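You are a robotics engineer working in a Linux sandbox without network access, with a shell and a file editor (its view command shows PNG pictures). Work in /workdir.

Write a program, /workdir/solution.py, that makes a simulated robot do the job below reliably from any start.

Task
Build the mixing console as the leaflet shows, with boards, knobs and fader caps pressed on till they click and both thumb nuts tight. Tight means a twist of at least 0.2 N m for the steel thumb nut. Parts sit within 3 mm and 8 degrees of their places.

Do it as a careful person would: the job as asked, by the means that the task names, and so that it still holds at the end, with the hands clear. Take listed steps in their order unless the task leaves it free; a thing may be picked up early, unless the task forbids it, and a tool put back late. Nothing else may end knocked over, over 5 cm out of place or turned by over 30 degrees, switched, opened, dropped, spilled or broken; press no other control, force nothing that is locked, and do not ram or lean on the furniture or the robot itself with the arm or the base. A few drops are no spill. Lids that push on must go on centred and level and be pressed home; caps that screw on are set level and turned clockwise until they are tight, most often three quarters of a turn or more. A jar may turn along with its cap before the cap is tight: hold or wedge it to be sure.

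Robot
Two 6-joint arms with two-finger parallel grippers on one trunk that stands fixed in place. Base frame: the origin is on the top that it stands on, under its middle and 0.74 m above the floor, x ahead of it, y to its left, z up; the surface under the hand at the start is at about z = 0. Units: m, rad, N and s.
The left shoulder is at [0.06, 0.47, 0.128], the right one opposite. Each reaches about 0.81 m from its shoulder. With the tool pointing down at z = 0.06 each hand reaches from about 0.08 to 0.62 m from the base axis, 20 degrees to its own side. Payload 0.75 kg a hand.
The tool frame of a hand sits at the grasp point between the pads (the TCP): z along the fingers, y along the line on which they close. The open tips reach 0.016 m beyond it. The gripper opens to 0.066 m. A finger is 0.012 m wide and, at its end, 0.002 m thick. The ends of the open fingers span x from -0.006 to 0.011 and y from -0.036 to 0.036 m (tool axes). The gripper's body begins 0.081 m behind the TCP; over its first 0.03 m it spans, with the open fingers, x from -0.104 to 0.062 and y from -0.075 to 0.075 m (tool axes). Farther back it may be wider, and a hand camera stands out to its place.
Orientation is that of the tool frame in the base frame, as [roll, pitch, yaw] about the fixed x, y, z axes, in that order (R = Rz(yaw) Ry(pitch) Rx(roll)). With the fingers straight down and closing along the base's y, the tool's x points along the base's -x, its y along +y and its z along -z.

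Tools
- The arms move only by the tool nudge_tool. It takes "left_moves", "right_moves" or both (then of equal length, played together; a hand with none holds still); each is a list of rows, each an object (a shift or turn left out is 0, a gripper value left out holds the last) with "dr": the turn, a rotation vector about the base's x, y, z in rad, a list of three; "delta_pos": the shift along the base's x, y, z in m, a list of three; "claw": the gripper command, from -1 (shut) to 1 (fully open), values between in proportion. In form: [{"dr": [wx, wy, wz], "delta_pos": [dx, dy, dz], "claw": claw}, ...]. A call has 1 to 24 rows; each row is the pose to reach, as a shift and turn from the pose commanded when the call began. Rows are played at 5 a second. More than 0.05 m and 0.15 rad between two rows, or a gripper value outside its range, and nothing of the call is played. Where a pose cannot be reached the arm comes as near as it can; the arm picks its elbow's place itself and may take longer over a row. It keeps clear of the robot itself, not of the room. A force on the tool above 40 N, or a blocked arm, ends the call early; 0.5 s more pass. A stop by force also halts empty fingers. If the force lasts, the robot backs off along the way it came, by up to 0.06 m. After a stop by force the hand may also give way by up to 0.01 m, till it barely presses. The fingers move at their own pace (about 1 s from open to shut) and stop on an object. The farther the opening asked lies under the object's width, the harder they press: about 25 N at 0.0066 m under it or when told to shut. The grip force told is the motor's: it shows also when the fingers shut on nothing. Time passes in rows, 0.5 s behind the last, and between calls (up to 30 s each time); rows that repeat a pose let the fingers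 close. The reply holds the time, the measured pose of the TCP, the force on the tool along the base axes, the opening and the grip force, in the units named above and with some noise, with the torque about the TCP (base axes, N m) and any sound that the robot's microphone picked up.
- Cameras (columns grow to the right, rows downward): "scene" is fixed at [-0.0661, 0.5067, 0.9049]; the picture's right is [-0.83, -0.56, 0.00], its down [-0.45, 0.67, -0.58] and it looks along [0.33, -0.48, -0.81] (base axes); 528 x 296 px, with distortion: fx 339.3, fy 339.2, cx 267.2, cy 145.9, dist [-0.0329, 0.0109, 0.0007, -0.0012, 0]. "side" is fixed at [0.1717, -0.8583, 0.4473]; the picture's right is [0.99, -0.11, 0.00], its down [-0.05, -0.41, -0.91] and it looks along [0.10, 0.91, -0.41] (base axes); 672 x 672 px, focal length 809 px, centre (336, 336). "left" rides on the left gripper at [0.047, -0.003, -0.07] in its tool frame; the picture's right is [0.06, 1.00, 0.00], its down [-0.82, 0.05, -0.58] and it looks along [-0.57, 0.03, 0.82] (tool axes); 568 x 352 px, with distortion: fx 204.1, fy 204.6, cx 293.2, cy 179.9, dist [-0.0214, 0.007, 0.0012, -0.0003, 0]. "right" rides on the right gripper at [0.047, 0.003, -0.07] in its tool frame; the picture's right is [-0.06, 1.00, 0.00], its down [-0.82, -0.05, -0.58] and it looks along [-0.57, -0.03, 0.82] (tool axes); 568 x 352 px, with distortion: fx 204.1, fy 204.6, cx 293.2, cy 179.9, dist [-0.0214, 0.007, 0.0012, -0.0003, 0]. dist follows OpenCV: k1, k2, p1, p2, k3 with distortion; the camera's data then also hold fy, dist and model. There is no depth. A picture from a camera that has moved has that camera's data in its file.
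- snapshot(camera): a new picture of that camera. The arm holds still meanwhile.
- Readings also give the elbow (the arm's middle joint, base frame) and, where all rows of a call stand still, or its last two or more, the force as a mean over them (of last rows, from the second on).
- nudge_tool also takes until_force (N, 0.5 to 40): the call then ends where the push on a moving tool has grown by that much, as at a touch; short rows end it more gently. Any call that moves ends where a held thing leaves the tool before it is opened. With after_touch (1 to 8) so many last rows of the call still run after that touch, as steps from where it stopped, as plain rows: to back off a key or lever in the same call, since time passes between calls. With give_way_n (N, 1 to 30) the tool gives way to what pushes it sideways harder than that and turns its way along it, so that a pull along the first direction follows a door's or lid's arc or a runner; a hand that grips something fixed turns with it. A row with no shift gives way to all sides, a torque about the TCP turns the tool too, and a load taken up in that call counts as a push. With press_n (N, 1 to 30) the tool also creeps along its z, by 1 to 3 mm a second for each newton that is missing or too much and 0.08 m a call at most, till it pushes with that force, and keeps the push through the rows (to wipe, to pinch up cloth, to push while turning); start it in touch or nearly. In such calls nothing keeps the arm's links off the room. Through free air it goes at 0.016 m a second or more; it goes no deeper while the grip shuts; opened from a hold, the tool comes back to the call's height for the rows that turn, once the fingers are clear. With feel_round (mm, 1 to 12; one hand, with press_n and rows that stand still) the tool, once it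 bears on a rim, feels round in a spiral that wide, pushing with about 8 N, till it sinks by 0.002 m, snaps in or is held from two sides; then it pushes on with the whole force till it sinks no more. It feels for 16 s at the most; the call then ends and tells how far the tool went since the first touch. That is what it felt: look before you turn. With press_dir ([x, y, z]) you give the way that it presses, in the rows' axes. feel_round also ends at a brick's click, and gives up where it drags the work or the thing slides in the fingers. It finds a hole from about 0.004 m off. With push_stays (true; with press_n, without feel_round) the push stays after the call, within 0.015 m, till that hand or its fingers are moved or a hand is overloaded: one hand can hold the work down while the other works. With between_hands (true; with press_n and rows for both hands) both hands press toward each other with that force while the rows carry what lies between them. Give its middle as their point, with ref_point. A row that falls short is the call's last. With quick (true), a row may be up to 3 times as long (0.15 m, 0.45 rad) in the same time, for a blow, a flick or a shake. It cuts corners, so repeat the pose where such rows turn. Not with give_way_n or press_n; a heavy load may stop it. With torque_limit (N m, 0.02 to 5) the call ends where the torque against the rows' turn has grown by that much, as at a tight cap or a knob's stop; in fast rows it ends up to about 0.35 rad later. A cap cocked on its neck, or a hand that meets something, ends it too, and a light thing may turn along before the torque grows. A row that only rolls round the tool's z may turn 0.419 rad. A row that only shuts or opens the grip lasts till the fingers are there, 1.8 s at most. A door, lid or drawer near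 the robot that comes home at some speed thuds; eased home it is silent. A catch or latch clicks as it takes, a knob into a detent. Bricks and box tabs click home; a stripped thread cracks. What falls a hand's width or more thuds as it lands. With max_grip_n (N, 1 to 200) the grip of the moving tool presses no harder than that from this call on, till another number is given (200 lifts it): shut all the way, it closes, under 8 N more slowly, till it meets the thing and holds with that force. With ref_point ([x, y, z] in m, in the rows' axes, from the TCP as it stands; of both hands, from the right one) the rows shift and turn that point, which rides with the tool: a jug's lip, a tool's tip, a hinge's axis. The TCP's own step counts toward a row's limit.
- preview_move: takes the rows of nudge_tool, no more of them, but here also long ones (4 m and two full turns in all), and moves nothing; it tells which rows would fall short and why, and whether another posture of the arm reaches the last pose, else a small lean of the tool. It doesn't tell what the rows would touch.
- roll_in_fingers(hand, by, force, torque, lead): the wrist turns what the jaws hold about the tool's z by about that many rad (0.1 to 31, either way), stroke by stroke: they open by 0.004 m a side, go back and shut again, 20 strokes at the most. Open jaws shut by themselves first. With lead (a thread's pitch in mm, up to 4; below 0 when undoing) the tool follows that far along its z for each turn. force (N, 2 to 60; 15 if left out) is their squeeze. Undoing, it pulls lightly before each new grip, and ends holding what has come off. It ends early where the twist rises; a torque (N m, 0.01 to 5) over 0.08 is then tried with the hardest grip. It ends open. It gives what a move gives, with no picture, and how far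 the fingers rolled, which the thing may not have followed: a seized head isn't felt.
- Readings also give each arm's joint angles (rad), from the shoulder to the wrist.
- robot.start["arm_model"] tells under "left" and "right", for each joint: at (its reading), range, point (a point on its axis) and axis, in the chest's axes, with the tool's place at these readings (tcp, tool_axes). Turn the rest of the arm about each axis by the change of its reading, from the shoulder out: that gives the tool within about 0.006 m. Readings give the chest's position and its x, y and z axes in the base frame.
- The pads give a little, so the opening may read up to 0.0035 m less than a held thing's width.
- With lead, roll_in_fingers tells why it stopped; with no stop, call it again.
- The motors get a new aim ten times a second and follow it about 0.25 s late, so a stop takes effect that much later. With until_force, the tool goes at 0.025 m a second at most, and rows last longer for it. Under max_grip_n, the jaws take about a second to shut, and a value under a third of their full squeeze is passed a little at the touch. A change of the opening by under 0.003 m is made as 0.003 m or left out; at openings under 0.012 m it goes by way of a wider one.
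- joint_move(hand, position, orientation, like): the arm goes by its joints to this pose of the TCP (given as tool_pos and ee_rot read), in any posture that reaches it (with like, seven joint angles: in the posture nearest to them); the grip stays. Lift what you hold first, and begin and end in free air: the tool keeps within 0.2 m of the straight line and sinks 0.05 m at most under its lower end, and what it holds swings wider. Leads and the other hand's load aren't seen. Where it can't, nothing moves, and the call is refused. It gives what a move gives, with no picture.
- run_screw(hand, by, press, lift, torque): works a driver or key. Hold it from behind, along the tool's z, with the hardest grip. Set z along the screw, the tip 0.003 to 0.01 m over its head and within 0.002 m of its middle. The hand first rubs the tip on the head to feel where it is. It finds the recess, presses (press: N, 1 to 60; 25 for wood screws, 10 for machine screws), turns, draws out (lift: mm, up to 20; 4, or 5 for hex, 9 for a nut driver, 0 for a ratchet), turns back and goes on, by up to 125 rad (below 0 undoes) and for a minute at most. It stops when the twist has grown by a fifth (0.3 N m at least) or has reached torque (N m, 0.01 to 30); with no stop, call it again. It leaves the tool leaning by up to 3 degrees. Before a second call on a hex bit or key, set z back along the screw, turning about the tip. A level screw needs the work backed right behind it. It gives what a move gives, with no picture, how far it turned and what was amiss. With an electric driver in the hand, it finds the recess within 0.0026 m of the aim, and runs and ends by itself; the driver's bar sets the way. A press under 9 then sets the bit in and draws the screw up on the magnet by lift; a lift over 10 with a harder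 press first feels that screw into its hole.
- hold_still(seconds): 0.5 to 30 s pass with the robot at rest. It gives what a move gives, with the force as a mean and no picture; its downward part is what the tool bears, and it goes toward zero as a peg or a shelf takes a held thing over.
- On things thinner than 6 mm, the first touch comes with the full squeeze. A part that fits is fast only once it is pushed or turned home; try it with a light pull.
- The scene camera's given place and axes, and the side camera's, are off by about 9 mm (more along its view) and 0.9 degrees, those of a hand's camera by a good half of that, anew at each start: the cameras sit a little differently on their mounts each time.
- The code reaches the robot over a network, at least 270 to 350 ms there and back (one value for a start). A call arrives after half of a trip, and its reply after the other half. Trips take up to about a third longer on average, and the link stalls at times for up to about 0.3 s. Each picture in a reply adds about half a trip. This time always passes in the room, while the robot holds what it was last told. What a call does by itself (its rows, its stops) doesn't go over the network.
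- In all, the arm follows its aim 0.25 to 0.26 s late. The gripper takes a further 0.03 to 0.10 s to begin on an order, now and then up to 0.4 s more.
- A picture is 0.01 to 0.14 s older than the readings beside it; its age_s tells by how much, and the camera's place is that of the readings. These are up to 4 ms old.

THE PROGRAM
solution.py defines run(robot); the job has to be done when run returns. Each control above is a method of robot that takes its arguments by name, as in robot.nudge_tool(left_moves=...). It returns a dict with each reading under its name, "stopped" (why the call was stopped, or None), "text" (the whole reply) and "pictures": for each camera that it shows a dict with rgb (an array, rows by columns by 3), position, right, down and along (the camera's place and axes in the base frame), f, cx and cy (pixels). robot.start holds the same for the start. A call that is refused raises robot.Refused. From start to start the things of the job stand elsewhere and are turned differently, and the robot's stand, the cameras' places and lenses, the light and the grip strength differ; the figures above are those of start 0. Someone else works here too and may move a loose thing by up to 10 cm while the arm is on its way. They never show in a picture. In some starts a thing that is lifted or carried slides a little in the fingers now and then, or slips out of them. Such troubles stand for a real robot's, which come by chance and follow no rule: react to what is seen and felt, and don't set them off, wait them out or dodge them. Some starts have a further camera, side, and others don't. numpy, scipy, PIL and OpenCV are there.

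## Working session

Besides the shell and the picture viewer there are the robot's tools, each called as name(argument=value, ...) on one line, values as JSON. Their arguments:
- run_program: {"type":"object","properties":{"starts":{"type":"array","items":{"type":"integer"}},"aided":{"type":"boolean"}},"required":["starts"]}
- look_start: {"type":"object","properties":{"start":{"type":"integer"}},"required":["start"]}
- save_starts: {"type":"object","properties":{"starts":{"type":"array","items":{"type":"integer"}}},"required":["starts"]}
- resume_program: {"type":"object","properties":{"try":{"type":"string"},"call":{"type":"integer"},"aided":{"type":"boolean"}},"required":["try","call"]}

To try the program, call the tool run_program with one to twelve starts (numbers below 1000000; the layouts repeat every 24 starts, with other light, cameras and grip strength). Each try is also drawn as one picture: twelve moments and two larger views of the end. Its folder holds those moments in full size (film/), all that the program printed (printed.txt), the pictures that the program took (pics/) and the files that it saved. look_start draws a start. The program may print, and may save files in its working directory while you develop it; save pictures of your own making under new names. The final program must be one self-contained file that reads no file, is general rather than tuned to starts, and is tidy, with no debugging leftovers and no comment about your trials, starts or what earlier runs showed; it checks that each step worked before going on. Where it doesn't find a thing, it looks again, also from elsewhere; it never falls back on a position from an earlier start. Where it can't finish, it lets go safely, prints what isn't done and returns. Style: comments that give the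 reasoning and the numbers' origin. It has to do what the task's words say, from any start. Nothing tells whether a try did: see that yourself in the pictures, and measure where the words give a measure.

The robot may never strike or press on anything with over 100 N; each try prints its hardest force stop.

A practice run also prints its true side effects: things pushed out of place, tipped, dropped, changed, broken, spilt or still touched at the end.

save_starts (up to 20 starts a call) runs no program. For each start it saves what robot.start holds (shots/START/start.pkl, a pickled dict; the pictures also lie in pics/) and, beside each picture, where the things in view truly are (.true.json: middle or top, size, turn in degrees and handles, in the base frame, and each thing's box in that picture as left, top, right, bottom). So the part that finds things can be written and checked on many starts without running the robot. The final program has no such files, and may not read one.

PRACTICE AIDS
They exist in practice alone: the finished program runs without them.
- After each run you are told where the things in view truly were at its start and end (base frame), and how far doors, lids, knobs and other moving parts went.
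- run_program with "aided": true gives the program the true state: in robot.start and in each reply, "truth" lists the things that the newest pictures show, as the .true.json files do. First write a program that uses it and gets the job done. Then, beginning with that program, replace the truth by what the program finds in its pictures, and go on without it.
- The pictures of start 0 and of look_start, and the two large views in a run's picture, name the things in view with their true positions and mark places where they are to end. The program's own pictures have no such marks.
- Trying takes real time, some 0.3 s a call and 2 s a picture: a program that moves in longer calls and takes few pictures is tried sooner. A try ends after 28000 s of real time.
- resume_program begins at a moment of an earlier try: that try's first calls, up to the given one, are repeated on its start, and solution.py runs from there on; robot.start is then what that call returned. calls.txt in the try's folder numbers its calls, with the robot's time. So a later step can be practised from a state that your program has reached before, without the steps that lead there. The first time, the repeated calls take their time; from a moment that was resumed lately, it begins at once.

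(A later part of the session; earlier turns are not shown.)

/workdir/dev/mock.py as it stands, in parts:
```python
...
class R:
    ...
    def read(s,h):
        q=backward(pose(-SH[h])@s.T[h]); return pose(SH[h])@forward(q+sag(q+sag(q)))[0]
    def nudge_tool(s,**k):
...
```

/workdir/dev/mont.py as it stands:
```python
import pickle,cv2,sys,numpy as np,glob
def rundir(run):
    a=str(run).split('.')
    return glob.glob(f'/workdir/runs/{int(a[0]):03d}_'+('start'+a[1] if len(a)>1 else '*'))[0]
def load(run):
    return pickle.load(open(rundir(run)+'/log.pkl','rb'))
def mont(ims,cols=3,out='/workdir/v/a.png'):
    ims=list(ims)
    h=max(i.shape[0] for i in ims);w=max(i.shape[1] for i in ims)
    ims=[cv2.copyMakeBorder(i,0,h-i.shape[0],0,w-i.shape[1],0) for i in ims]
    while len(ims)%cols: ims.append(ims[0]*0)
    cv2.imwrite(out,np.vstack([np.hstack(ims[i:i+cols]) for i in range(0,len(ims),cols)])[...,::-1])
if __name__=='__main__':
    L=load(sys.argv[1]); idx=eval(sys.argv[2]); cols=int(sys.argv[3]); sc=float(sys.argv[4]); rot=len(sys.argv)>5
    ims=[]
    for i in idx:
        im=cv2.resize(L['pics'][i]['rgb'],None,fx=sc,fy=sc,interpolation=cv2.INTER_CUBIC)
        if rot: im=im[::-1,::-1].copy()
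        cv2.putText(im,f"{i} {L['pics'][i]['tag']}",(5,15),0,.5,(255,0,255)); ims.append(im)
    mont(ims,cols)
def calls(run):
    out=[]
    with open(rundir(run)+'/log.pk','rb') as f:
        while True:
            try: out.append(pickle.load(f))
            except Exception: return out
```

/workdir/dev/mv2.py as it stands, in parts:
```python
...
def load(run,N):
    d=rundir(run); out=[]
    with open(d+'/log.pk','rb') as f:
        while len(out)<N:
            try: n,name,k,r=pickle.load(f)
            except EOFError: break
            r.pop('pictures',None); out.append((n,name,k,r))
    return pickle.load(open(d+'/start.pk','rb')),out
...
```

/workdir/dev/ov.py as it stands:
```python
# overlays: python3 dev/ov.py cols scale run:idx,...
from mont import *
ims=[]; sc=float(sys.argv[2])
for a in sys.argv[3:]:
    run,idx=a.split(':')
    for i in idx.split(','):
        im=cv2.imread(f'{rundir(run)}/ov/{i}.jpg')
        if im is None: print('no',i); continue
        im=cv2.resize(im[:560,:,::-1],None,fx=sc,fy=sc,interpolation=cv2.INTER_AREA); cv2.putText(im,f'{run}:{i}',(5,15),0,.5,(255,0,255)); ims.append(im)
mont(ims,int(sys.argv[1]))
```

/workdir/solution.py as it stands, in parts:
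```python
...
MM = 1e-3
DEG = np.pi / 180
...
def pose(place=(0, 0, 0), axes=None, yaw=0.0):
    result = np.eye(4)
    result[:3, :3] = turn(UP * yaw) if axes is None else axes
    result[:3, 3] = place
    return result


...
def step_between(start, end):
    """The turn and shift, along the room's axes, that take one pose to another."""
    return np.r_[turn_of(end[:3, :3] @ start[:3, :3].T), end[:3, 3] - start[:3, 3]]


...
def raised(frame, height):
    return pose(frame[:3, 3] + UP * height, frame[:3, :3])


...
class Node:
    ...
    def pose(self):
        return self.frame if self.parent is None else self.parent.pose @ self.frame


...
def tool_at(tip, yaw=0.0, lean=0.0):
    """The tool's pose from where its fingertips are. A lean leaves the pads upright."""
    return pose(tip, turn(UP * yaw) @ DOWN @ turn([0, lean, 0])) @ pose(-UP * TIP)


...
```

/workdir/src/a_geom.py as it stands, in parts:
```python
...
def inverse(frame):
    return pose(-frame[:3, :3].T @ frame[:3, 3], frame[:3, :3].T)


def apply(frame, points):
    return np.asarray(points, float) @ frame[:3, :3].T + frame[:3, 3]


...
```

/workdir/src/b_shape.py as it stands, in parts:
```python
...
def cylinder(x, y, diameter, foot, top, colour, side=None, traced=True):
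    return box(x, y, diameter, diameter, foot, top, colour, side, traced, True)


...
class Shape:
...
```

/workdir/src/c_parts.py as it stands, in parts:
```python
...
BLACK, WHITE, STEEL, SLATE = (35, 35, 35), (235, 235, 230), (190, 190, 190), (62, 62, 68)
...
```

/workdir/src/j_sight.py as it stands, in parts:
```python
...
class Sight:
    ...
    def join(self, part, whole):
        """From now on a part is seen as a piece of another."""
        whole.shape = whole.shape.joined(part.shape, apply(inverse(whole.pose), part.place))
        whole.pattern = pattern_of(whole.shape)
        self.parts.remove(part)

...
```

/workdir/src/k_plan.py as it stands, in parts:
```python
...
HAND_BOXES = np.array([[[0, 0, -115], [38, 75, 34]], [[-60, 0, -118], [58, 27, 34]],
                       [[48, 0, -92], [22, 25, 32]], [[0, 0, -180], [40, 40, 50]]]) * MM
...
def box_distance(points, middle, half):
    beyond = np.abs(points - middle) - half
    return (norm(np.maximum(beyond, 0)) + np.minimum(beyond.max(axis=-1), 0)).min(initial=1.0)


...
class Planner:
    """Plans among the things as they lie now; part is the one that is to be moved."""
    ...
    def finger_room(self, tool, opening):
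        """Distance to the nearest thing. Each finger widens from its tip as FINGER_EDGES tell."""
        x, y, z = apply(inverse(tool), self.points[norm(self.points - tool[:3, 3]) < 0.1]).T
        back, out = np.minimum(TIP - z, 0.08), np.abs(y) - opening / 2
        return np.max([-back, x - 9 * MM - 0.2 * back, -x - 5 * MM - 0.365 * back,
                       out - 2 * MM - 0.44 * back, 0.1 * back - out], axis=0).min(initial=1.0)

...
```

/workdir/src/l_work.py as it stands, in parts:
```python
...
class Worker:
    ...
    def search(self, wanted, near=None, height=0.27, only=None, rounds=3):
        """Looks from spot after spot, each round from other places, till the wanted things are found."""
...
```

```bash
cd /workdir; cat src/i_spot.py; cat dev/dbg.py; cat mk mkrel nt mockall; cat dev/ed.py
```

```text
# ---------------------------------------------------------------------------
# Spotting a thing on the mat by its colours, with no idea of where it lies.
# ---------------------------------------------------------------------------

MAT = (115, 140, 122)
GLARE = 40  # added to strong colours, to lie between how they look with and without it


def tint(rgb):
    """A colour's difference from the mat's; logarithmic, so that the light shifts all alike."""
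    return np.log((np.float32(rgb) + 15) / (np.float32(MAT) + 15)) @ OPPONENT.T


def tint_picture(view):
    """All tints of a view, less the cast that the mat shows in it."""
    tints, cast = tint(view.smooth), np.zeros(3, np.float32)
    samples = tints[::6, ::6][view.open[::6, ::6] > 0]
    for width in (0.1, 0.07, 0.05, 0.04):
        weights = np.exp(-0.5 * (norm((samples - cast) * [0.2, 1, 1]) / width) ** 2)
        cast = np.float32((weights @ samples + cast) / (weights.sum() + 1))
    return tints - cast


def is_strong(tints):
    return norm(tints[..., 1:]) > 0.3


def likeness(seen, wanted):
    """1 where a tint leaves the mat's in the wanted direction and far enough, down to 0."""
    # Glare washes a strong colour out, so there the brightness counts little and the hue much.
    strong = is_strong(wanted)
    weights = np.float32(np.where(strong[..., None], [0.25, 1, 1], 1))
    seen, wanted = seen * weights, wanted * weights
    along = (seen * wanted).sum(axis=-1) / norm(wanted)
    aligned = np.clip(along / (norm(seen) + 1e-6), 0, 1) ** 3
    return np.clip(along / (0.4 * norm(wanted)), 0, 1) * np.where(strong, aligned ** 2, aligned)


def bareness(seen):
    """1 for the mat, in light or shade."""
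    return np.clip(2 - norm(seen * np.float32([0.3, 1, 1])) / 0.08, 0, 1)


def scattered(points, count):
    """Some of the points, as far from each other as can be."""
    picked, distance = [], norm(points - points.mean(axis=0))
    for _ in range(min(count, len(points))):
        picked.append(points[np.argmax(distance)])
        distance = np.minimum(distance, norm(points - picked[-1]))
    return np.array(picked)


class Pattern:
    """Groups of points that should show a colour each, and a ring that should show the mat."""

    def __init__(self, groups, ring, height, step, period=2 * np.pi):
        # The thing itself hides the mat behind it, so the ring is tried at foot and top.
        self.points = np.float32(np.vstack([points for points, _ in groups] + [ring, ring + UP * height]))
        self.wanted = np.vstack([np.tile(tint(colour), (len(points), 1)) for points, colour in groups])
        sizes = np.array([len(points) for points, _ in groups] + [len(ring)])
        self.members = np.float32(np.repeat(np.eye(len(sizes)), sizes, axis=0))
        self.weights = np.r_[np.sqrt(sizes[:-1]) / np.sqrt(sizes[:-1]).sum(), 1]
        self.radius, self.step, self.period = norm(ring).max(), step, period
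        self.yaws = np.linspace(0, period, int(0.6 * period * self.radius / step) + 1, endpoint=False)
        angles = np.arange(6) * np.pi / 3
        self.core = 0.4 * norm(ring).min() * np.c_[np.cos(angles), np.sin(angles), 0 * angles]
        self.core = np.vstack([self.core, np.zeros(3)]) + UP * groups[0][0][:, 2].mean()

    @staticmethod
    def sample(view, points):
        pixels = np.float32(view.project(points))
        return cv2.remap(view.tints, pixels, None, cv2.INTER_LINEAR), view.shows(pixels)

    def scores(self, view, room, places, yaws):
        """From 0 to 1 for each place and yaw; room is the room's frame in the camera's."""
        turns = np.float32(room[:3, :3] @ turn(np.outer(yaws, UP)))
        seen, shown = self.sample(view, self.points @ turns.transpose(0, 2, 1) + np.float32(apply(room, places))[:, None])
        count = len(self.wanted)
        ring = bareness(seen[:, count:])
        if is_strong(self.wanted[0]):  # more of its own colour: it is the corner of something larger
            ring = ring - 0.7 * likeness(seen[:, count:], self.wanted[0]) ** 2
        ring = np.maximum(*np.split(ring * shown[:, count:], 2, axis=1))
        match = np.hstack([likeness(seen[:, :count], self.wanted), ring])
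        shown = shown[:, :len(self.members)]
        # A hidden point counts as a poor match, but less than one that is seen.
        means = np.where(shown, match, 0.05) @ self.members / (np.where(shown, 1, 0.25) @ self.members)
        return np.exp(np.log(np.maximum(0.97 * means, 0) + 0.03) @ self.weights)

    def spot(self, view, room, middle, reach, count):
        """The best few poses within reach of a point, as (score, pose) pairs."""
        places = grid(middle - reach, middle + reach, self.step).reshape(-1, 3)
        places = places[view.shows(view.project(apply(room, places[:, None] + self.core))).any(axis=1)]
        hopeful = []
        for some in np.array_split(places, len(places) // 20000 + 1) if len(places) else ():
            seen, shown = self.sample(view, apply(room, some[:, None] + self.core))
            hopeful += list(some[(likeness(seen, self.wanted[0]) * shown).sum(axis=1) > 0.3 * shown.sum(axis=1)])
        if not hopeful:
            return []
        places, found = np.array(hopeful[:30000]), []
        table = np.array([self.scores(view, room, places, [yaw]) for yaw in self.yaws])
        while len(found) < count and table.max() > 0.12:
            row, column = np.unravel_index(table.argmax(), table.shape)
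            near = norm(places - places[column]) < self.radius
            alike = np.abs(wrap(self.yaws - self.yaws[row], self.period)) < 2
            # The same thing seen end for end is a rival.
            for rivals in (table * np.outer(alike, near), table * np.outer(~alike, near)):
                row, column = np.unravel_index(rivals.argmax(), table.shape)
                if rivals.max() > 0.12:
                    found.append(self.refine(view, room, places[column], self.yaws[row]))
            table[:, near] = 0
        return found

    def refine(self, view, room, place, yaw):
        for size in (0.6 * self.step, 0.3 * self.step):
            tried = place + size * GUESSES[:80, :3] * [1, 1, 0], yaw + 1.5 * size / self.radius * GUESSES[:80, 3]
            scores = self.scores(view, room, *tried)
            place, yaw = (values[np.argsort(-scores)[:4]].mean(axis=0) for values in tried)
        return scores.max(), pose(place, yaw=yaw)


def pattern_of(shape, period=2 * np.pi):
    """Takes a pattern from a shape as it looks from above."""
    size = shape.high - shape.low
    step = np.clip(0.2 * size[:2].min(), 3 * MM, 10 * MM)
    ground = grid(shape.low - 0.012, shape.high + 0.012, step / 4)
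    rays = ground.reshape(-1, 3) - 10 * UP
    depth, colour = shape.cast(10 * UP, rays)
    points = 10 * UP + np.minimum(depth, 1)[:, None] * rays
    names = np.array([MAT, BLACK, WHITE, *COLOURS.values()])
    name = likeness(tint(colour)[:, None], tint(names[1:])).argmax(axis=1)
    groups = []
    for index in range(len(names) - 1):
        inside = np.uint8((name == index) & np.isfinite(depth)).reshape(ground.shape[:2])
        inside = cv2.erode(inside, np.ones((3, 3), np.uint8)).ravel() > 0
        if inside.sum() >= 12:
            groups.append((inside.sum(), scattered(points[inside], int(1.6 * inside.sum() ** 0.35)),
                           np.median(colour[inside], axis=0) + GLARE * (index > 1)))
    groups.sort(key=lambda group: -group[0])
    groups = [group[1:] for group in groups if group[0] > 0.02 * groups[0][0]]  # a coarse search misses details
    covered = np.uint8(np.isfinite(depth)).reshape(ground.shape[:2])
    # The ring keeps 5 mm off at least, as bright colours bleed that far.
    away = cv2.distanceTransform(1 - covered, cv2.DIST_L2, 5) - max(3, 5 * MM / (step / 4))
    return Pattern(groups, scattered(ground[(away > 0) & (away < 1.3)], 16), min(size[2], 15 * MM), step, period)


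def leaflet_pattern():
    card = apply(LEAFLET_REST, grid([-0.205, 0.005], [0.205, 0.12], 0.05).reshape(-1, 3))
    ring = [[x, -0.012, 0.007] for x in np.linspace(-0.2, 0.2, 9)]
    ring += [[x, y, 0] for x in (-0.222, 0.222) for y in (0.005, 0.02, 0.035)]
    return Pattern([(card, WHITE)], apply(LEAFLET_REST, ring), 0.01, 0.014)


# ---- development helpers ----
import os, pickle, time, traceback, io, sys, json, types
np.set_printoptions(precision=1, suppress=True, linewidth=220)
cv2.setNumThreads(1)
U = np.r_[[1 / DEG] * 3, [1e3] * 3]
class DBG: tried = collections.deque(maxlen=200); n = 0; truth = None; t = 0; fits = []; cands = []; moves = []; stop_at = None; setbacks = 0; limit = 3
def note(*a):
    print(f"[{DBG.n} {DBG.t:.0f}s]", *[round(float(x), 2) if isinstance(x, (float, np.floating)) else x for x in a], file=open("notes.txt", "a"))
def show(view, sc=2):
    im = cv2.resize(view.rgb, None, fx=sc, fy=sc, interpolation=cv2.INTER_CUBIC)
    for p, f in DBG.fits:
        if not hasattr(f, 'dev'): continue
        px, ac = f.dev['edges'].locate(view, f.frame)
        for p, m in zip(px, f.dev['matched']): cv2.circle(im, tuple(int(v) for v in np.rint(((p + .5) * sc - .5) * 8)), 7, (0, 255, 255) if m else (255, 0, 255), -1, cv2.LINE_AA, 3)
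    os.makedirs('ov', exist_ok=True); cv2.imwrite(f'ov/{DBG.n}.jpg', im[..., ::-1])
    note('  look', *[f"{p.name} {f.share:.2f}/{f.count} {norm(f.moved[3:]) * 1e3:.1f};" for p, f in DBG.fits if f.count])
    if DBG.cands: note('  cands', *[f"{n} {s:.2f}/{sh:.2f}/{c} {at * 100};" for n, s, sh, c, at in DBG.cands])
    DBG.fits, DBG.cands = [], []
class Spy:
    def __init__(s, robot): s.r = robot; s.start = robot.start; s.Refused = robot.Refused; DBG.truth = robot.start.get('truth')
    def __getattr__(s, name):
        def f(**k):
            r = getattr(s.r, name)(**k); DBG.n += 1; DBG.t = r.get('time_s', DBG.t)
            if r.get('truth'): DBG.truth = r['truth']
            with open('log.pk', 'ab') as o: pickle.dump((DBG.n, name, k, r), o)
            return r
        return f
def kind_of(n):
    for k, v in (('case', 'case'), ('face', 'plate'), ('board', 'board'), ('meter', 'meter'), ('cap', 'cap'), ('knob', 'knob'), ('nut', 'nut')):
        if k in n: return v, (n.split()[0] if v in ('board', 'cap') else None)
def true_pose(t):
    T = pose([t['centre'][0], t['centre'][1], t['foot_top_z'][0]], yaw=t['yaw'] * DEG)
    return T @ pose([0, -.0015, 0]) if 'case' in t['name'] else T
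def check(part, tag=''):
    if not DBG.truth: return
    c = apply(part.pose, part.shape.centre + ([0, .0015, 0] if part.kind == 'case' else 0))
    T = [t for t in DBG.truth if kind_of(t['name']) == (part.kind, part.colour)]
    if not T: return
    t = min(T, key=lambda t: norm(t['centre'] - c))
    note('  CHECK', tag, part.name, 'est', c * 1e3, 'true-est', (t['centre'] - c) * 1e3, 'yaw', yaw_of(part.pose) / DEG, t['yaw'], 'tilt', tilt_of(part.pose) / DEG, t['tilt'])
def said(r):
    keys = ('time_s', 'left_', 'right_', 'chest', 'left joints', 'right joints')
    note('  SAID', r['stopped'], '|', ' / '.join(l for l in r['text'].split('\n') if l and not l.startswith(keys))[:600], {k: v for k, v in r.items() if not k.startswith(keys) and k not in ('text', 'pictures', 'truth', 'stopped')})
def trail(a, r):
    if r['stopped'] or r.get('heard') or 'short' in r['text']: said(r)
class Pk(pickle.Pickler):
    def persistent_id(s, o):
        if type(o) is Spy: return 'robot'
        if isinstance(o, type) and globals().get(o.__name__) is o and o is not Rotation: return o.__name__
class Stop(BaseException): pass
def save_state(job, tag):
    os.makedirs('st', exist_ok=True)
    with open(f'st/{DBG.n}.pk', 'wb') as f: Pk(f).dump(job)
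    open('/workdir/states.txt', 'a').write(json.dumps([DBG.t, DBG.last, os.getcwd(), DBG.n, tag]) + '\n')
    pickle.dump(DBG.moves, open('moves.pk', 'wb'))
    DBG.setbacks += tag == 'setback'
    if tag == DBG.stop_at or DBG.setbacks > DBG.limit: raise Stop()
def load_state(path, robot):
    class Un(pickle.Unpickler):
        def persistent_load(s, i): return robot if i == 'robot' else globals()[i]
    return Un(open(path, 'rb')).load()
def run(robot):
    robot = Spy(robot); DBG.last = None; cfg = json.load(open('/workdir/cfg.json')); DBG.stop_at = cfg.get('stop_at'); DBG.limit = cfg.get('limit', 3)
    pickle.dump(robot.start, open('start.pk', 'wb'))
    try:
        if robot.start.get('time_s', 1) > 0.5:
            job = load_state(cfg['state'], robot); DBG.n = int(os.path.basename(cfg['state'])[:-3]); exec(cfg.get('fix', ''), dict(globals(), job=job))
        else: job = Builder(robot)
        if hasattr(type(robot.r), 'mock'): robot.r.mock(job, globals())
        job.build()
    except Stop: pass
    except Exception: note('CRASH', traceback.format_exc()); print('CRASH', traceback.format_exc()[-300:])
    note('END cpu', time.process_time()); pickle.dump(DBG.moves, open('moves.pk', 'wb'))
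Part.last = None
#!/bin/bash
# dev build; optional JSON config
cd /workdir; (echo 'import os; os.environ["OMP_NUM_THREADS"] = os.environ["OPENBLAS_NUM_THREADS"] = "1"'; cat src/[a-y]_*.py dev/dbg.py) > solution.py; echo "${1:-{\}}" > cfg.json; python3 -m py_compile solution.py
#!/bin/bash
# clean build
cd /workdir; cat src/[a-y]_*.py | grep -v '#DEV$' | sed 's/^#REL//' > solution.py; python3 -m py_compile solution.py; wc -l solution.py
#!/bin/bash
# nt run.start from to [grep pattern] : notes between two call numbers
d=$(ls -d /workdir/runs/$(printf %03d ${1%%.*})_start${1##*.}); awk -v a=$2 -v b=$3 '/^\[/{n=substr($1,2)+0} n>=a&&n<=b' $d/notes.txt | grep -E "${4:-.}" | sed -E 's/^\[([0-9]+) [0-9]+s\] +/\1 /; s/ +/ /g; s/\[ /[/g; s/ \]/]/g' | cut -c1-${W:-200}
#!/bin/bash
cd /workdir/dev; python3 mock.py 0 1 2 3 4 5 6 7 8 9 10 11 > /tmp/m1.txt & python3 mock.py 12 13 14 15 16 17 18 19 20 21 22 23 > /tmp/m2.txt; wait
cat /tmp/m1.txt /tmp/m2.txt | uniq | tr '\n' ' ' | sed -E "s/The console is built. */ok /g; s/ [0-9]+s cpu [0-9]+ relays//g; s/'//g; s/routes ([0-9]*)/r\1 |/g" | cut -c1-2500; echo
def sub(f,a,b,n=1):
    f='/workdir/'+f; s=open(f).read(); assert a in s,(f,a); open(f,'w').write(s.replace(a,b,n))
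def between(f,a,z,b):
    f='/workdir/'+f; s=open(f).read(); i=s.index(a); j=s.index(z,i) if z else len(s); open(f,'w').write(s[:i]+b+s[j:])
```

```bash
cd /workdir; cat dev/lib.py | head -40; cat > /tmp/pv.py <<'E'
import pickle,re,sys,glob
import numpy as np
src=''.join(open(f).read() for f in sorted(glob.glob('/workdir/src/[a-k]_*.py')))
exec(src)
D=pickle.load(open('/workdir/runs/019_start0/pv.pk','rb'))
print(len(D)); print(D[0][-1][:600])
sh=np.array([0.06,-0.47,0.128])
for z,yaw,lean,rs,poses,text in D:
    m=re.search(r'row (\d+)',text)
    why='body' if 'body' in text or 'itself' in text else text[-80:] if m else ''
    r=rs[int(m.group(1))-1-(len(poses)-len(rs))] if m and 0<=int(m.group(1))-1-(len(poses)-len(rs))<len(rs) else None
    print(z,yaw,lean,m and m.group(1),r and round(r,3),why)
E
python3 /tmp/pv.py
```

```text
import os
os.environ["OMP_NUM_THREADS"]=os.environ["OPENBLAS_NUM_THREADS"]="1"
import sys,glob,os,pickle
sys.path.insert(0,'/workdir/dev')
from mont import *
for f in sorted(glob.glob('/workdir/src/[a-y]_*.py')): exec(compile(open(f).read(),f,'exec'))
exec(compile(open('/workdir/dev/dbg.py').read(),'/workdir/dev/dbg.py','exec'))
np.set_printoptions(precision=3,suppress=True,linewidth=200)
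from scipy.optimize import least_squares
def campose(p):
    R=np.array([p['right'],p['down'],p['along']]).T; u,_,v=np.linalg.svd(R); return pose(p['position'],u@v)
def toolpose(r,h): return pose(r[h+'_tool_pos'],Rotation.from_euler('xyz',r[h+'_ee_rot']).as_matrix())
SH={'left':np.array([.06,.47,.128]),'right':np.array([.06,-.47,.128])}
U=np.r_[[1/DEG]*3,[1e3]*3]
75
right hand would fall short: row 6, 7, 8, 9, 10, 11, 12, 13, 14, 15, 16, 17, 18, 19, 20, 21 (row 6: the arm would meet the robot's body; short by 0.009 m and 0.0 rad; no clear posture reaches the last pose from here)
0.005 0 -22 6 0.205 body
0.005 0 0 17 0.128 body
0.005 0 22 20 0.107 body
0.005 35 -22 9 0.184 body
0.005 35 0 12 0.163 body
0.005 35 22 16 0.135 body
0.005 70 -22 9 0.184 body
0.005 70 0 10 0.177 body
0.005 70 22 11 0.17 body
0.005 110 -22 12 0.163 body
0.005 110 0 10 0.177 body
0.005 110 22 9 0.184 body
0.005 150 -22 17 0.128 body
0.005 150 0 13 0.156 body
0.005 150 22 4 0.219 body
0.04 0 -22 14 0.149 body
0.04 0 0 18 0.121 body
0.04 0 22 19 0.114 body
0.04 35 -22 11 0.17 body
0.04 35 0 14 0.149 body
0.04 35 22 16 0.135 body
0.04 70 -22 10 0.177 body
0.04 70 0 12 0.163 body
0.04 70 22 13 0.156 body
0.04 110 -22 13 0.156 body
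0.04 110 0 12 0.163 body
0.04 110 22 10 0.177 body
0.04 150 -22 17 0.128 body
0.04 150 0 15 0.142 body
0.04 150 22 12 0.163 body
0.08 0 -22 19 0.114 body
0.08 0 0 None None 
0.08 0 22 21 0.1 body
0.08 35 -22 16 0.135 body
0.08 35 0 20 0.107 body
0.08 35 22 18 0.121 body
0.08 70 -22 14 0.149 body
0.08 70 0 20 0.107 body
0.08 70 22 15 0.142 body
0.08 110 -22 15 0.142 body
0.08 110 0 21 0.1 body
0.08 110 22 15 0.142 body
0.08 150 -22 18 0.121 body
0.08 150 0 None None 
0.08 150 22 18 0.121 body
0.12 0 -22 None None 
0.12 0 0 None None 
0.12 0 22 None None 
0.12 35 -22 21 0.1 body
0.12 35 0 None None 
0.12 35 22 None None 
0.12 70 -22 21 0.1 body
0.12 70 0 None None 
0.12 70 22 None None 
0.12 110 -22 None None 
0.12 110 0 None None 
0.12 110 22 None None 
0.12 150 -22 None None 
0.12 150 0 None None 
0.12 150 22 None None 
0.18 0 -22 None None 
0.18 0 0 None None 
0.18 0 22 None None 
0.18 35 -22 None None 
0.18 35 0 None None 
0.18 35 22 None None 
0.18 70 -22 None None 
0.18 70 0 None None 
0.18 70 22 None None 
0.18 110 -22 None None 
0.18 110 0 None None 
0.18 110 22 None None 
0.18 150 -22 None None 
0.18 150 0 None None 
0.18 150 22 None None 
```

```bash
cd /workdir; cat > /tmp/pv.py <<'E'
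import pickle,re,sys,glob
import numpy as np
src=''.join(open(f).read() for f in sorted(glob.glob('/workdir/src/[a-k]_*.py')))
exec(src)
D=pickle.load(open('/workdir/runs/019_start0/pv.pk','rb'))
sh=np.array([0.06,-0.47,0.128])
foot=Shape([cylinder(60,-470,d,0,25,BLACK) for d in (215,180,150)]).skin
tur=Shape([cylinder(60,-470,130,z,z+10,BLACK) for z in range(25,160,10)]).skin
P=Planner([],[])
for z,yaw,lean,rs,poses,text in D:
    m=re.search(r'row (\d+)',text)
    i=int(m.group(1))-1 if m else len(poses)-1
    T=poses[i]
    out=[]
    for pts in (foot,tur):
        p=apply(inverse(T),pts)
        P.points=pts
        out.append([round(box_distance(p,*b)*1e3) for b in HAND_BOXES]+[round(min(P.finger_room(T,0.066),.099)*1e3)])
    if m or min(min(o) for o in out)<15: print(z,yaw,lean,'FAIL' if m else 'ok',round(rs[i],3),out)
E
python3 /tmp/pv.py
```

```text
0.005 0 -22 FAIL 0.205 [[62, 96, 25, 101, 63], [43, 79, 23, 30, 99]]
0.005 0 0 FAIL 0.128 [[78, 84, 56, 126, 11], [25, 65, -7, 23, 38]]
0.005 0 22 FAIL 0.107 [[79, 82, 61, 128, 0], [44, 82, 6, 60, 37]]
0.005 35 -22 FAIL 0.184 [[56, 80, 25, 101, 22], [-1, 54, 22, 13, 99]]
0.005 35 0 FAIL 0.163 [[78, 91, 56, 127, 18], [32, 86, 28, 43, 62]]
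0.005 35 22 FAIL 0.135 [[80, 89, 64, 131, 3], [47, 93, 26, 69, 41]]
0.005 70 -22 FAIL 0.184 [[56, 85, 50, 105, 18], [33, 81, 83, 68, 99]]
0.005 70 0 FAIL 0.177 [[78, 92, 66, 128, 19], [29, 88, 76, 63, 99]]
0.005 70 22 FAIL 0.17 [[71, 92, 73, 129, 19], [39, 100, 72, 77, 99]]
0.005 110 -22 FAIL 0.163 [[69, 88, 73, 126, 13], [32, 61, 103, 70, 99]]
0.005 110 0 FAIL 0.177 [[78, 87, 81, 128, 20], [29, 74, 101, 63, 99]]
0.005 110 22 FAIL 0.184 [[56, 63, 80, 105, 17], [33, 81, 87, 68, 99]]
0.005 150 -22 FAIL 0.128 [[80, 85, 73, 130, 1], [47, -6, 103, 66, 45]]
0.005 150 0 FAIL 0.156 [[78, 80, 84, 126, 17], [32, -8, 105, 37, 50]]
0.005 150 22 FAIL 0.219 [[58, 29, 114, 102, 99], [34, 19, 117, 41, 99]]
0.04 0 -22 FAIL 0.149 [[91, 109, 61, 136, 35], [-7, 33, -20, -3, 28]]
0.04 0 0 FAIL 0.121 [[113, 117, 92, 161, 15], [18, 58, -14, 27, 32]]
0.04 0 22 FAIL 0.114 [[114, 117, 96, 163, 17], [50, 89, 13, 72, 37]]
0.04 35 -22 FAIL 0.17 [[91, 110, 60, 136, 31], [-8, 48, 11, 8, 56]]
0.04 35 0 FAIL 0.149 [[113, 119, 92, 161, 17], [20, 72, 15, 36, 39]]
0.04 35 22 FAIL 0.135 [[113, 119, 98, 163, 17], [47, 93, 26, 73, 37]]
0.04 70 -22 FAIL 0.177 [[91, 114, 71, 138, 29], [26, 75, 76, 62, 99]]
0.04 70 0 FAIL 0.163 [[113, 120, 94, 162, 21], [15, 74, 63, 54, 41]]
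0.04 70 22 FAIL 0.156 [[98, 115, 99, 154, 20], [25, 86, 58, 68, 37]]
0.04 110 -22 FAIL 0.156 [[98, 117, 93, 154, 20], [25, 55, 96, 68, 37]]
0.04 110 0 FAIL 0.163 [[113, 117, 102, 162, 24], [15, 61, 87, 54, 41]]
0.04 110 22 FAIL 0.177 [[91, 85, 106, 138, 30], [26, 74, 81, 62, 99]]
0.04 150 -22 FAIL 0.128 [[113, 117, 97, 162, 16], [47, 6, 103, 71, 43]]
0.04 150 0 FAIL 0.142 [[113, 116, 104, 161, 19], [20, -16, 91, 32, 28]]
0.04 150 22 FAIL 0.163 [[91, 64, 104, 136, 33], [-11, -10, 63, 0, 26]]
0.08 0 -22 FAIL 0.114 [[131, 149, 108, 178, 42], [-7, 16, 0, 41, 1]]
0.08 0 0 ok 0.1 [[152, 156, 132, 202, 55], [12, 40, -9, 61, 16]]
0.08 0 22 FAIL 0.1 [[146, 149, 136, 195, 48], [41, 75, 11, 84, 26]]
0.08 35 -22 FAIL 0.135 [[131, 149, 100, 176, 42], [-6, 27, -11, 36, -12]]
0.08 35 0 FAIL 0.107 [[152, 156, 132, 202, 55], [12, 35, -9, 61, -2]]
0.08 35 22 FAIL 0.121 [[145, 150, 136, 195, 48], [40, 80, 17, 86, 26]]
0.08 70 -22 FAIL 0.149 [[131, 149, 101, 176, 43], [0, 50, 50, 56, 5]]
0.08 70 0 FAIL 0.107 [[152, 156, 132, 202, 55], [12, 24, 11, 61, -14]]
0.08 70 22 FAIL 0.142 [[134, 144, 136, 186, 46], [23, 74, 46, 82, 20]]
0.08 110 -22 FAIL 0.142 [[134, 152, 121, 186, 43], [23, 55, 84, 82, 17]]
0.08 110 0 FAIL 0.1 [[152, 156, 132, 202, 55], [12, 16, 27, 61, -10]]
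0.08 110 22 FAIL 0.142 [[131, 111, 136, 176, 46], [-5, 42, 51, 52, -2]]
0.08 150 -22 FAIL 0.121 [[147, 153, 128, 197, 50], [46, 39, 97, 89, 37]]
0.08 150 0 ok 0.1 [[152, 156, 132, 202, 55], [12, 16, 50, 61, -12]]
0.08 150 22 FAIL 0.121 [[131, 104, 136, 176, 46], [-6, -26, 37, 36, -15]]
0.12 0 -22 ok 0.1 [[171, 189, 148, 219, 99], [31, 49, 20, 80, 4]]
0.12 35 -22 FAIL 0.1 [[171, 189, 140, 216, 99], [31, 49, 0, 76, -8]]
0.12 35 0 ok 0.1 [[193, 196, 172, 242, 99], [53, 61, 32, 102, -1]]
0.12 35 22 ok 0.1 [[177, 180, 176, 226, 99], [62, 77, 44, 112, 11]]
0.12 70 -22 FAIL 0.1 [[171, 189, 140, 216, 99], [31, 49, 15, 77, -3]]
0.12 70 0 ok 0.1 [[193, 196, 172, 242, 99], [53, 57, 32, 102, -8]]
0.12 70 22 ok 0.1 [[171, 166, 176, 218, 99], [45, 59, 38, 99, -8]]
0.12 110 -22 ok 0.1 [[171, 189, 145, 218, 99], [45, 58, 49, 99, -8]]
0.12 110 0 ok 0.1 [[193, 196, 172, 242, 99], [53, 56, 41, 102, -8]]
0.12 110 22 ok 0.1 [[171, 146, 176, 216, 99], [31, 35, 37, 77, -3]]
0.12 150 0 ok 0.1 [[193, 196, 172, 242, 99], [53, 56, 59, 102, 0]]
0.12 150 22 ok 0.1 [[171, 144, 176, 216, 99], [31, 4, 41, 76, -8]]
0.18 70 -22 ok 0.1 [[231, 249, 200, 276, 99], [91, 109, 65, 137, 10]]
0.18 70 22 ok 0.1 [[231, 221, 236, 277, 99], [101, 111, 97, 153, 12]]
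0.18 110 -22 ok 0.1 [[231, 249, 203, 277, 99], [101, 114, 89, 153, 13]]
0.18 110 22 ok 0.1 [[231, 205, 236, 276, 99], [91, 87, 96, 137, 11]]
```

```bash
cd /workdir; for s in 52 54 59; do echo == $s; grep -n -m3 "SAID.*body" runs/018_start$s/notes.txt | cut -c1-330; grep "PLAN blue board" runs/018_start$s/notes.txt | head -2; grep "CHECK.*blue board" runs/018_start$s/notes.txt | head -1; done; cat dev/q.py; ls shots | head -50 | tr '\n' ' '; cat dev/mock.py
```

```text
== 52
236:[183 359s]   SAID None | right hand out of reach, approached as far as the arm can: row 3 (row 3: the arm would meet the robot's body; short by 0.016 m and 0.0 rad) {'right hand out of reach, approached as far as the arm can': "row 3 (row 3: the arm would meet the robot's body; short by 0.016 m and 0.0 rad)"}
249:[198 402s]   SAID None | right hand out of reach, approached as far as the arm can: row 7 (row 7: the arm would meet the robot's body; short by 0.013 m and 0.0 rad) {'right hand out of reach, approached as far as the arm can': "row 7 (row 7: the arm would meet the robot's body; short by 0.013 m and 0.0 rad)"}
[180 352s] PLAN blue board 0.57 right open 26.0 grip 0.54 margin 0.46 0.47 None
[194 394s] PLAN blue board 0.57 right open 26.0 grip 0.54 margin 0.46 0.47 None
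[26 58s]   CHECK found blue board est [ 144.9 -366.    16. ] true-est [ 2.1  2.  -0. ] yaw -90.93 -90.0 tilt 0.0 0
== 54
199:[159 322s]   SAID None | right hand out of reach, approached as far as the arm can: row 3 (row 3: the arm would meet the robot's body; short by 0.005 m and 0.0 rad) {'right hand out of reach, approached as far as the arm can': "row 3 (row 3: the arm would meet the robot's body; short by 0.005 m and 0.0 rad)"}
212:[172 360s]   SAID None | right hand out of reach, approached as far as the arm can: row 7 (row 7: the arm would meet the robot's body; short by 0.011 m and 0.0 rad) {'right hand out of reach, approached as far as the arm can': "row 7 (row 7: the arm would meet the robot's body; short by 0.011 m and 0.0 rad)"}
225:[185 395s]   SAID None | right hand out of reach, approached as far as the arm can: row 7 (row 7: the arm would meet the robot's body; short by 0.01 m and 0.0 rad) {'right hand out of reach, approached as far as the arm can': "row 7 (row 7: the arm would meet the robot's body; short by 0.01 m and 0.0 rad)"}
[156 316s] PLAN blue board 0.23 right open 26.0 grip 0.16 margin 0.34 0.53 None
[168 352s] PLAN blue board 0.23 right open 26.0 grip 0.16 margin 0.35 0.53 None
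[24 54s]   CHECK found blue board est [ 162.  -368.7   16. ] true-est [ 1.   0.7 -0. ] yaw -92.77 -93.0 tilt 0.0 0
== 59
221:[173 352s]   SAID None | right hand out of reach, approached as far as the arm can: row 4 (row 4: the arm would meet the robot's body; short by 0.005 m and 0.0 rad) {'right hand out of reach, approached as far as the arm can': "row 4 (row 4: the arm would meet the robot's body; short by 0.005 m and 0.0 rad)"}
234:[186 381s]   SAID None | right hand out of reach, approached as far as the arm can: row 6 (row 6: the arm would meet the robot's body; short by 0.011 m and 0.0 rad) {'right hand out of reach, approached as far as the arm can': "row 6 (row 6: the arm would meet the robot's body; short by 0.011 m and 0.0 rad)"}
247:[199 410s]   SAID None | right hand out of reach, approached as far as the arm can: row 5 (row 5: the arm would meet the robot's body; short by 0.007 m and 0.0 rad) {'right hand out of reach, approached as far as the arm can': "row 5 (row 5: the arm would meet the robot's body; short by 0.007 m and 0.0 rad)"}
[170 344s] PLAN blue board 0.19 right open 26.0 grip 0.16 margin 0.42 0.56 None
[182 373s] PLAN blue board 0.19 right open 26.0 grip 0.16 margin 0.42 0.56 None
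[24 54s]   CHECK found blue board est [ 181.5 -369.4   16. ] true-est [-4.5 -0.6 -0. ] yaw -103.92 -104.0 tilt 0.0 0
from mv2 import *
np.set_printoptions(precision=3,suppress=True,linewidth=200)
for a in sys.argv[1:]:
    run,idx=a.split(':'); idx=[int(i) for i in idx.split(',')] if ',' in idx else range(int(idx.split('-')[0]),int(idx.split('-')[-1])+1); st,L=load(run,max(idx))
    for n,name,k,r in L:
        if n in idx and 'time_s' in r:
            h=k.get('hand') or list(k)[0].split('_')[0]; print(run,n,h[0],name[:4],r['time_s'],r[h+'_tool_pos'],np.delete(r[h+'_joint angles'],2),'elb',np.array(r[h+'_elbow']),'F',r.get(h+'_mean force',r[h+'_force']),r[h+'_opening'],str(r['stopped'])[:20])
0 1 10 11 119 12 13 14 15 16 17 18 19 2 20 21 22 23 24 25 3 37 4 45 47 5 6 7 71 8 9 95 # perfect perception and no physics: checks flow and planner
import sys,runpy,os,json,time
from lib import *
class R:
    class Refused(Exception): pass
    def __init__(s,n):
        s.start=pickle.load(open(f'/workdir/shots/{n}/start.pkl','rb')); s.T={h:toolpose(s.start,h) for h in HANDS}; s.op={h:.066 for h in HANDS}; s.n=int(n)
        s.things=json.load(open(f'/workdir/shots/{n}/pics/000_scene.true.json'))['things']
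        for h in HANDS: q=backward(pose(-SH[h])@s.T[h]); s.T[h]=pose(SH[h])@forward(q-sag(q))[0]
    def mock(s,job,G):
        s.job=job; S=job.sight; s.G=G
        for t in s.things:
            p=[p for p in S.parts if (p.kind,p.colour)==kind_of(t['name']) and not p.found][0]; p.lay_down(true_pose(t),1,1)
        ks=[p for p in S.parts if p.kind=='knob']; ks[3].lay_down(ks[2].pose@pose([0,0,0]),1,1); ks[3].frame[1,3]+=.045
        if s.n%24==23: job.leaflet.lay_down(pose([-.10,-.09,0],yaw=88*DEG)@LEAFLET_REST,1,1)
        else: job.leaflet.lay_down(pose([max(.44,max(p.place[0] for p in S.parts if -.25<p.place[1]<.19)+.035)+.04,-.03,0],yaw=-90*DEG)@LEAFLET_REST,1,1)
        C=G['Sight']; C.check_mount=lambda *a:None; C.track=lambda *a:True; C.check_way_round=lambda *a:None; C.take_stock=lambda *a:None; G['show']=lambda *a:None; G['save_state']=lambda *a:None
        pk=G['Worker'].pick
        def pick(w,part,plan): s.width=plan.grip.width; pk(w,part,plan)
        G['Worker'].pick=pick
        br=G['Arm'].bear
        def bear(a,f,*k): br(a,f,*k); job.link.clicks+=f>(26 if s.n==0 else 17)
        G['Arm'].bear=bear
        job.persist(job.find_case); job.parts[2].found=False; job.search(job.parts[2:3],rounds=int(os.environ.get("R",1))); job.parts[2].found=True
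    def snapshot(s,camera):
        p=dict(s.start['pictures'][camera]); C=s.read(camera)@MOUNTS[camera]; p.update(position=C[:3,3],right=C[:3,0],down=C[:3,1],along=C[:3,2],rgb=p['rgb'][:8,:8])
        return dict(pictures={camera:p},stopped=None,text='')
    def read(s,h):
        q=backward(pose(-SH[h])@s.T[h]); return pose(SH[h])@forward(q+sag(q+sag(q)))[0]
    def nudge_tool(s,**k):
        r=dict(s.start); r['stopped']='torque' if 'torque_limit' in k else None; r['pictures']={}; r['text']=''; del r['arm_model']
        for h in HANDS:
            if h+'_moves' in k:
                m=k[h+'_moves']; assert 1<=len(m)<=24,len(m); json.dumps(k); Ts=[s.T[h]]+[stepped(s.T[h],np.r_[x['dr'],x['delta_pos']]) for x in m]
                for a,b in zip(Ts,Ts[1:]):
                    st=step_between(a,b); assert norm(st[3:])<=.05 and norm(st[:3])<=(.419 if norm(st[3:])<1e-3 else .15),st
                s.T[h]=Ts[-1]; s.start['time_s']+=len(m)*.2+.9
                for x in m:
                    if 'claw' in x: s.op[h]=(x['claw']+1)*.033 or s.width
            T=s.read(h); r[h+'_tool_pos']=T[:3,3]; r[h+'_ee_rot']=Rotation.from_matrix(T[:3,:3]).as_euler('xyz'); r[h+'_opening']=s.op[h]; r[h+'_joint angles']=np.insert(backward(pose(-SH[h])@T)*MIRROR[h],2,0); r[h+'_ft_torque']=[0,0,.4]
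        return r
for n in sys.argv[1:]:
    os.system(f'rm -rf /tmp/m_start{n}; mkdir /tmp/m_start{n}'); os.chdir(f'/tmp/m_start{n}'); t=time.process_time(); print(n,end=' '); runpy.run_path('/workdir/solution.py')['run'](R(n))
    N=open('notes.txt').read(); print('   ',N.split('\n')[-2].split(']')[0],'cpu',round(time.process_time()-t),'relays',[''.join(w[0] for w in l.split('DOWN')[1].split('[')[0].split()) for l in N.split('\n') if 'PUT DOWN' in l],'routes',N.count('route'),flush=True)
```

```bash
cd /workdir; ls runs/018_start52 runs/018_start52/film | head -40; cat dev/mont.py; cat runs/019_start0/solution.py 2>/dev/null | tail -30; ls runs/019_start0
```

```text
runs/018_start52:
calls.txt
film
film.png
log.pk
moves.pk
notes.txt
ov
pics
printed.txt
solution.py
st
start.pk

runs/018_start52/film:
00_0s.png
01_24s.png
02_53s.png
03_72s.png
04_100s.png
05_121s.png
06_158s.png
07_187s.png
08_233s.png
09_275s.png
10_344s.png
11_403s.png
import pickle,cv2,sys,numpy as np,glob
def rundir(run):
    a=str(run).split('.')
    return glob.glob(f'/workdir/runs/{int(a[0]):03d}_'+('start'+a[1] if len(a)>1 else '*'))[0]
def load(run):
    return pickle.load(open(rundir(run)+'/log.pkl','rb'))
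def mont(ims,cols=3,out='/workdir/v/a.png'):
    ims=list(ims)
    h=max(i.shape[0] for i in ims);w=max(i.shape[1] for i in ims)
    ims=[cv2.copyMakeBorder(i,0,h-i.shape[0],0,w-i.shape[1],0) for i in ims]
    while len(ims)%cols: ims.append(ims[0]*0)
    cv2.imwrite(out,np.vstack([np.hstack(ims[i:i+cols]) for i in range(0,len(ims),cols)])[...,::-1])
if __name__=='__main__':
    L=load(sys.argv[1]); idx=eval(sys.argv[2]); cols=int(sys.argv[3]); sc=float(sys.argv[4]); rot=len(sys.argv)>5
    ims=[]
    for i in idx:
        im=cv2.resize(L['pics'][i]['rgb'],None,fx=sc,fy=sc,interpolation=cv2.INTER_CUBIC)
        if rot: im=im[::-1,::-1].copy()
        cv2.putText(im,f"{i} {L['pics'][i]['tag']}",(5,15),0,.5,(255,0,255)); ims.append(im)
    mont(ims,cols)
def calls(run):
    out=[]
    with open(rundir(run)+'/log.pk','rb') as f:
        while True:
            try: out.append(pickle.load(f))
            except Exception: return out
            if norm(miss[3:5]) > 4 * MM:
                self.move(goal, 0.004)
            else:
                self.creep(miss, point)

    def bear(self, force, point):
        """Presses a point that is in touch straight down with some newtons."""
        push = self.tool.pose[:3, :3].T @ -UP * force
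        give = self.joints.screws.T @ np.r_[np.cross(point, push), push] / STIFFNESS
        aims = self.joints.readings - sag(self.aims) + give
        count = 1 + int(np.abs(aims - self.aims).max() / 0.012)
        # The joints' friction takes about a second to pass the force on.
        self.play([*np.linspace(self.aims, aims, count + 1)[1:], *[aims] * (4 if force else 2)])

    def set_opening(self, opening):
        self.play([self.aims], opening)
import pickle
def tool_at(tip, yaw=0.0, lean=0.0): return pose(tip, turn(UP * yaw) @ DOWN @ turn([0, lean, 0])) @ pose(-UP * TIP)
def run(robot):
    out=[]; h='right'; S=np.array([.06,-.47,.128]); st=robot.start
    T0=pose(st[h+'_tool_pos'],Rotation.from_euler('xyz',st[h+'_ee_rot']).as_matrix())
    for z in (.005,.04,.08,.12,.18):
      for yaw in (0,35,70,110,150):
        for lean in (-22,0,22):
            b=.6; rs=np.arange(.24,.099,-.007); Ts=[tool_at(S*[1,1,0]+[r*np.cos(b),r*np.sin(b),z],b-yaw*DEG,lean*DEG) for r in rs]
            rows=[dict(dr=s[:3].tolist(),delta_pos=s[3:].tolist()) for s in (step_between(T0,T) for T in Ts)]
            try: t=robot.preview_move(right_moves=rows)['text']
            except robot.Refused as e: t='REF '+str(e)
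            out.append((z,yaw,lean,rs,Ts,t))
    pickle.dump(out,open('pv.pk','wb'))
calls.txt
film
film.png
pics
printed.txt
pv.pk
solution.py
```

```bash
cd /workdir/dev; ../nt 18.52 178 186; python3 ov.py 2 0.6 18.52:26,182
```

```text
180 look case 0.85/1093 0.3; green board 0.85/240 0.2;
180 SEATED green board True True [0. -0. -0. -0. -0. -0.]
180 CHECK seated green board est [275.7 14.7 27.9] true-est [0.3 2.3 0.1] yaw -93.13 -93.0 tilt 0.03 0
180 SEAT blue board
180 PLAN blue board 0.57 right open 26.0 grip 0.54 margin 0.46 0.47 None
182 look blue board 0.94/229 0.6;
182 way round blue board 0.94 0.51
183 SAID None | right hand out of reach, approached as far as the arm can: row 3 (row 3: the arm would meet the robot's body; short by 0.016 m and 0.0 rad) {'right hand out of reach, approached as far
184 look blue board 0.92/273 0.3;
185 settle [0.1 -0.5 -0.2 1.4 0.1 -52.6]
```

```bash
cd /workdir; python3 - <<'E'
import cv2,numpy as np
a=cv2.imread('v/a.png'); b=cv2.imread('runs/018_start52/film/11_403s.png'); print(a.shape,b.shape)
b=cv2.resize(b,None,fx=a.shape[1]/b.shape[1],fy=a.shape[1]/b.shape[1]) if b.shape[1]>b.shape[0]*1.3 else cv2.copyMakeBorder(b,0,0,0,a.shape[1]-b.shape[1],0)
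cv2.imwrite('v/a.png',np.vstack([a,b[:,:a.shape[1]]]))
E
```

```text
(336, 1364, 3) (400, 640, 3)
```

View /workdir/v/a.png

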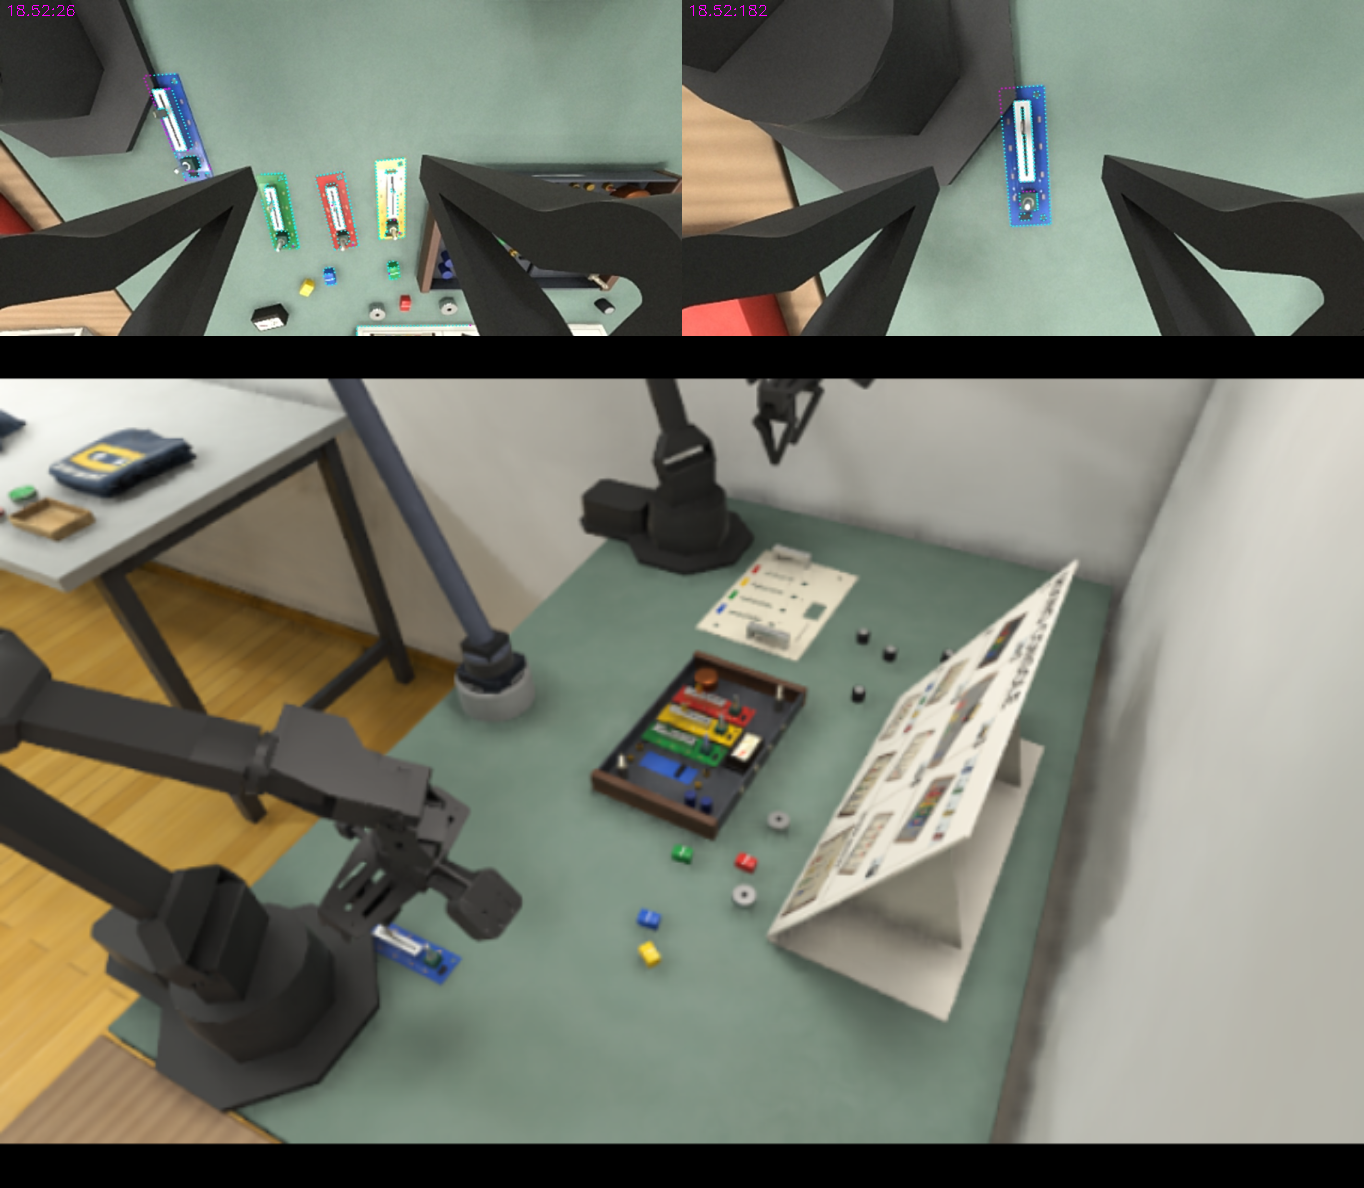

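```bash
cd /workdir; cat src/[a-k]_*.py | grep -v '#DEV$' > solution.py; cat >> solution.py <<'E'

import pickle,re
def run(robot):
    h='right'; st=robot.start; S=np.array([.06,-.47,0])
    def prev(Ts,claw=None):
        rows=[dict(dr=s[:3].tolist(),delta_pos=s[3:].tolist()) for s in (step_between(T0,T) for T in Ts)]
        if claw is not None: rows[0]['claw']=claw
        try: r=robot.preview_move(right_moves=rows)
        except robot.Refused as e: return -1
        prev.r=r
        m=re.search(r'short: row (\d+)',r['text']); return int(m.group(1))-1 if m else len(Ts)
    T0=pose(st[h+'_tool_pos'],Rotation.from_euler('xyz',st[h+'_ee_rot']).as_matrix())
    f=open('out.txt','w')
    rs=np.arange(.2,.099,-.005)
    for real in (1,-0.2):
        robot.nudge_tool(right_moves=[dict(claw=real)]*4)
        for claw in (None,-0.2,-1):
            print(real,claw,[round(float(np.r_[rs,0][prev([tool_at(S+[r*np.cos(b),r*np.sin(b),.005],b-yaw*DEG) for r in rs],claw)]),3) for b in (0,.4,.8,1.2,1.57) for yaw in (0,90)],file=f)
    print({k:v for k,v in prev.r.items()},file=f)
    zs=np.array([.1,.06,.05,.04,.03,.02,.01,0,-.01])
    for B in (pose([.147,-.364,0],yaw=-90*DEG),pose([.163,-.368,0],yaw=-93*DEG),pose([.177,-.37,0],yaw=-104*DEG)):
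        for y,yaws in ((6,(90,270)),(32,(0,90,180,270))):
            for yaw in yaws:
                print(y,yaw,[prev([raised(B@tool_at(np.array([0,y,4.5])*MM,yaw*DEG,l*DEG),z) for z in zs]) for l in (-40,-30,-22,-12,0,12,22,30,40)],file=f)
E
```

```text
(no output)
```

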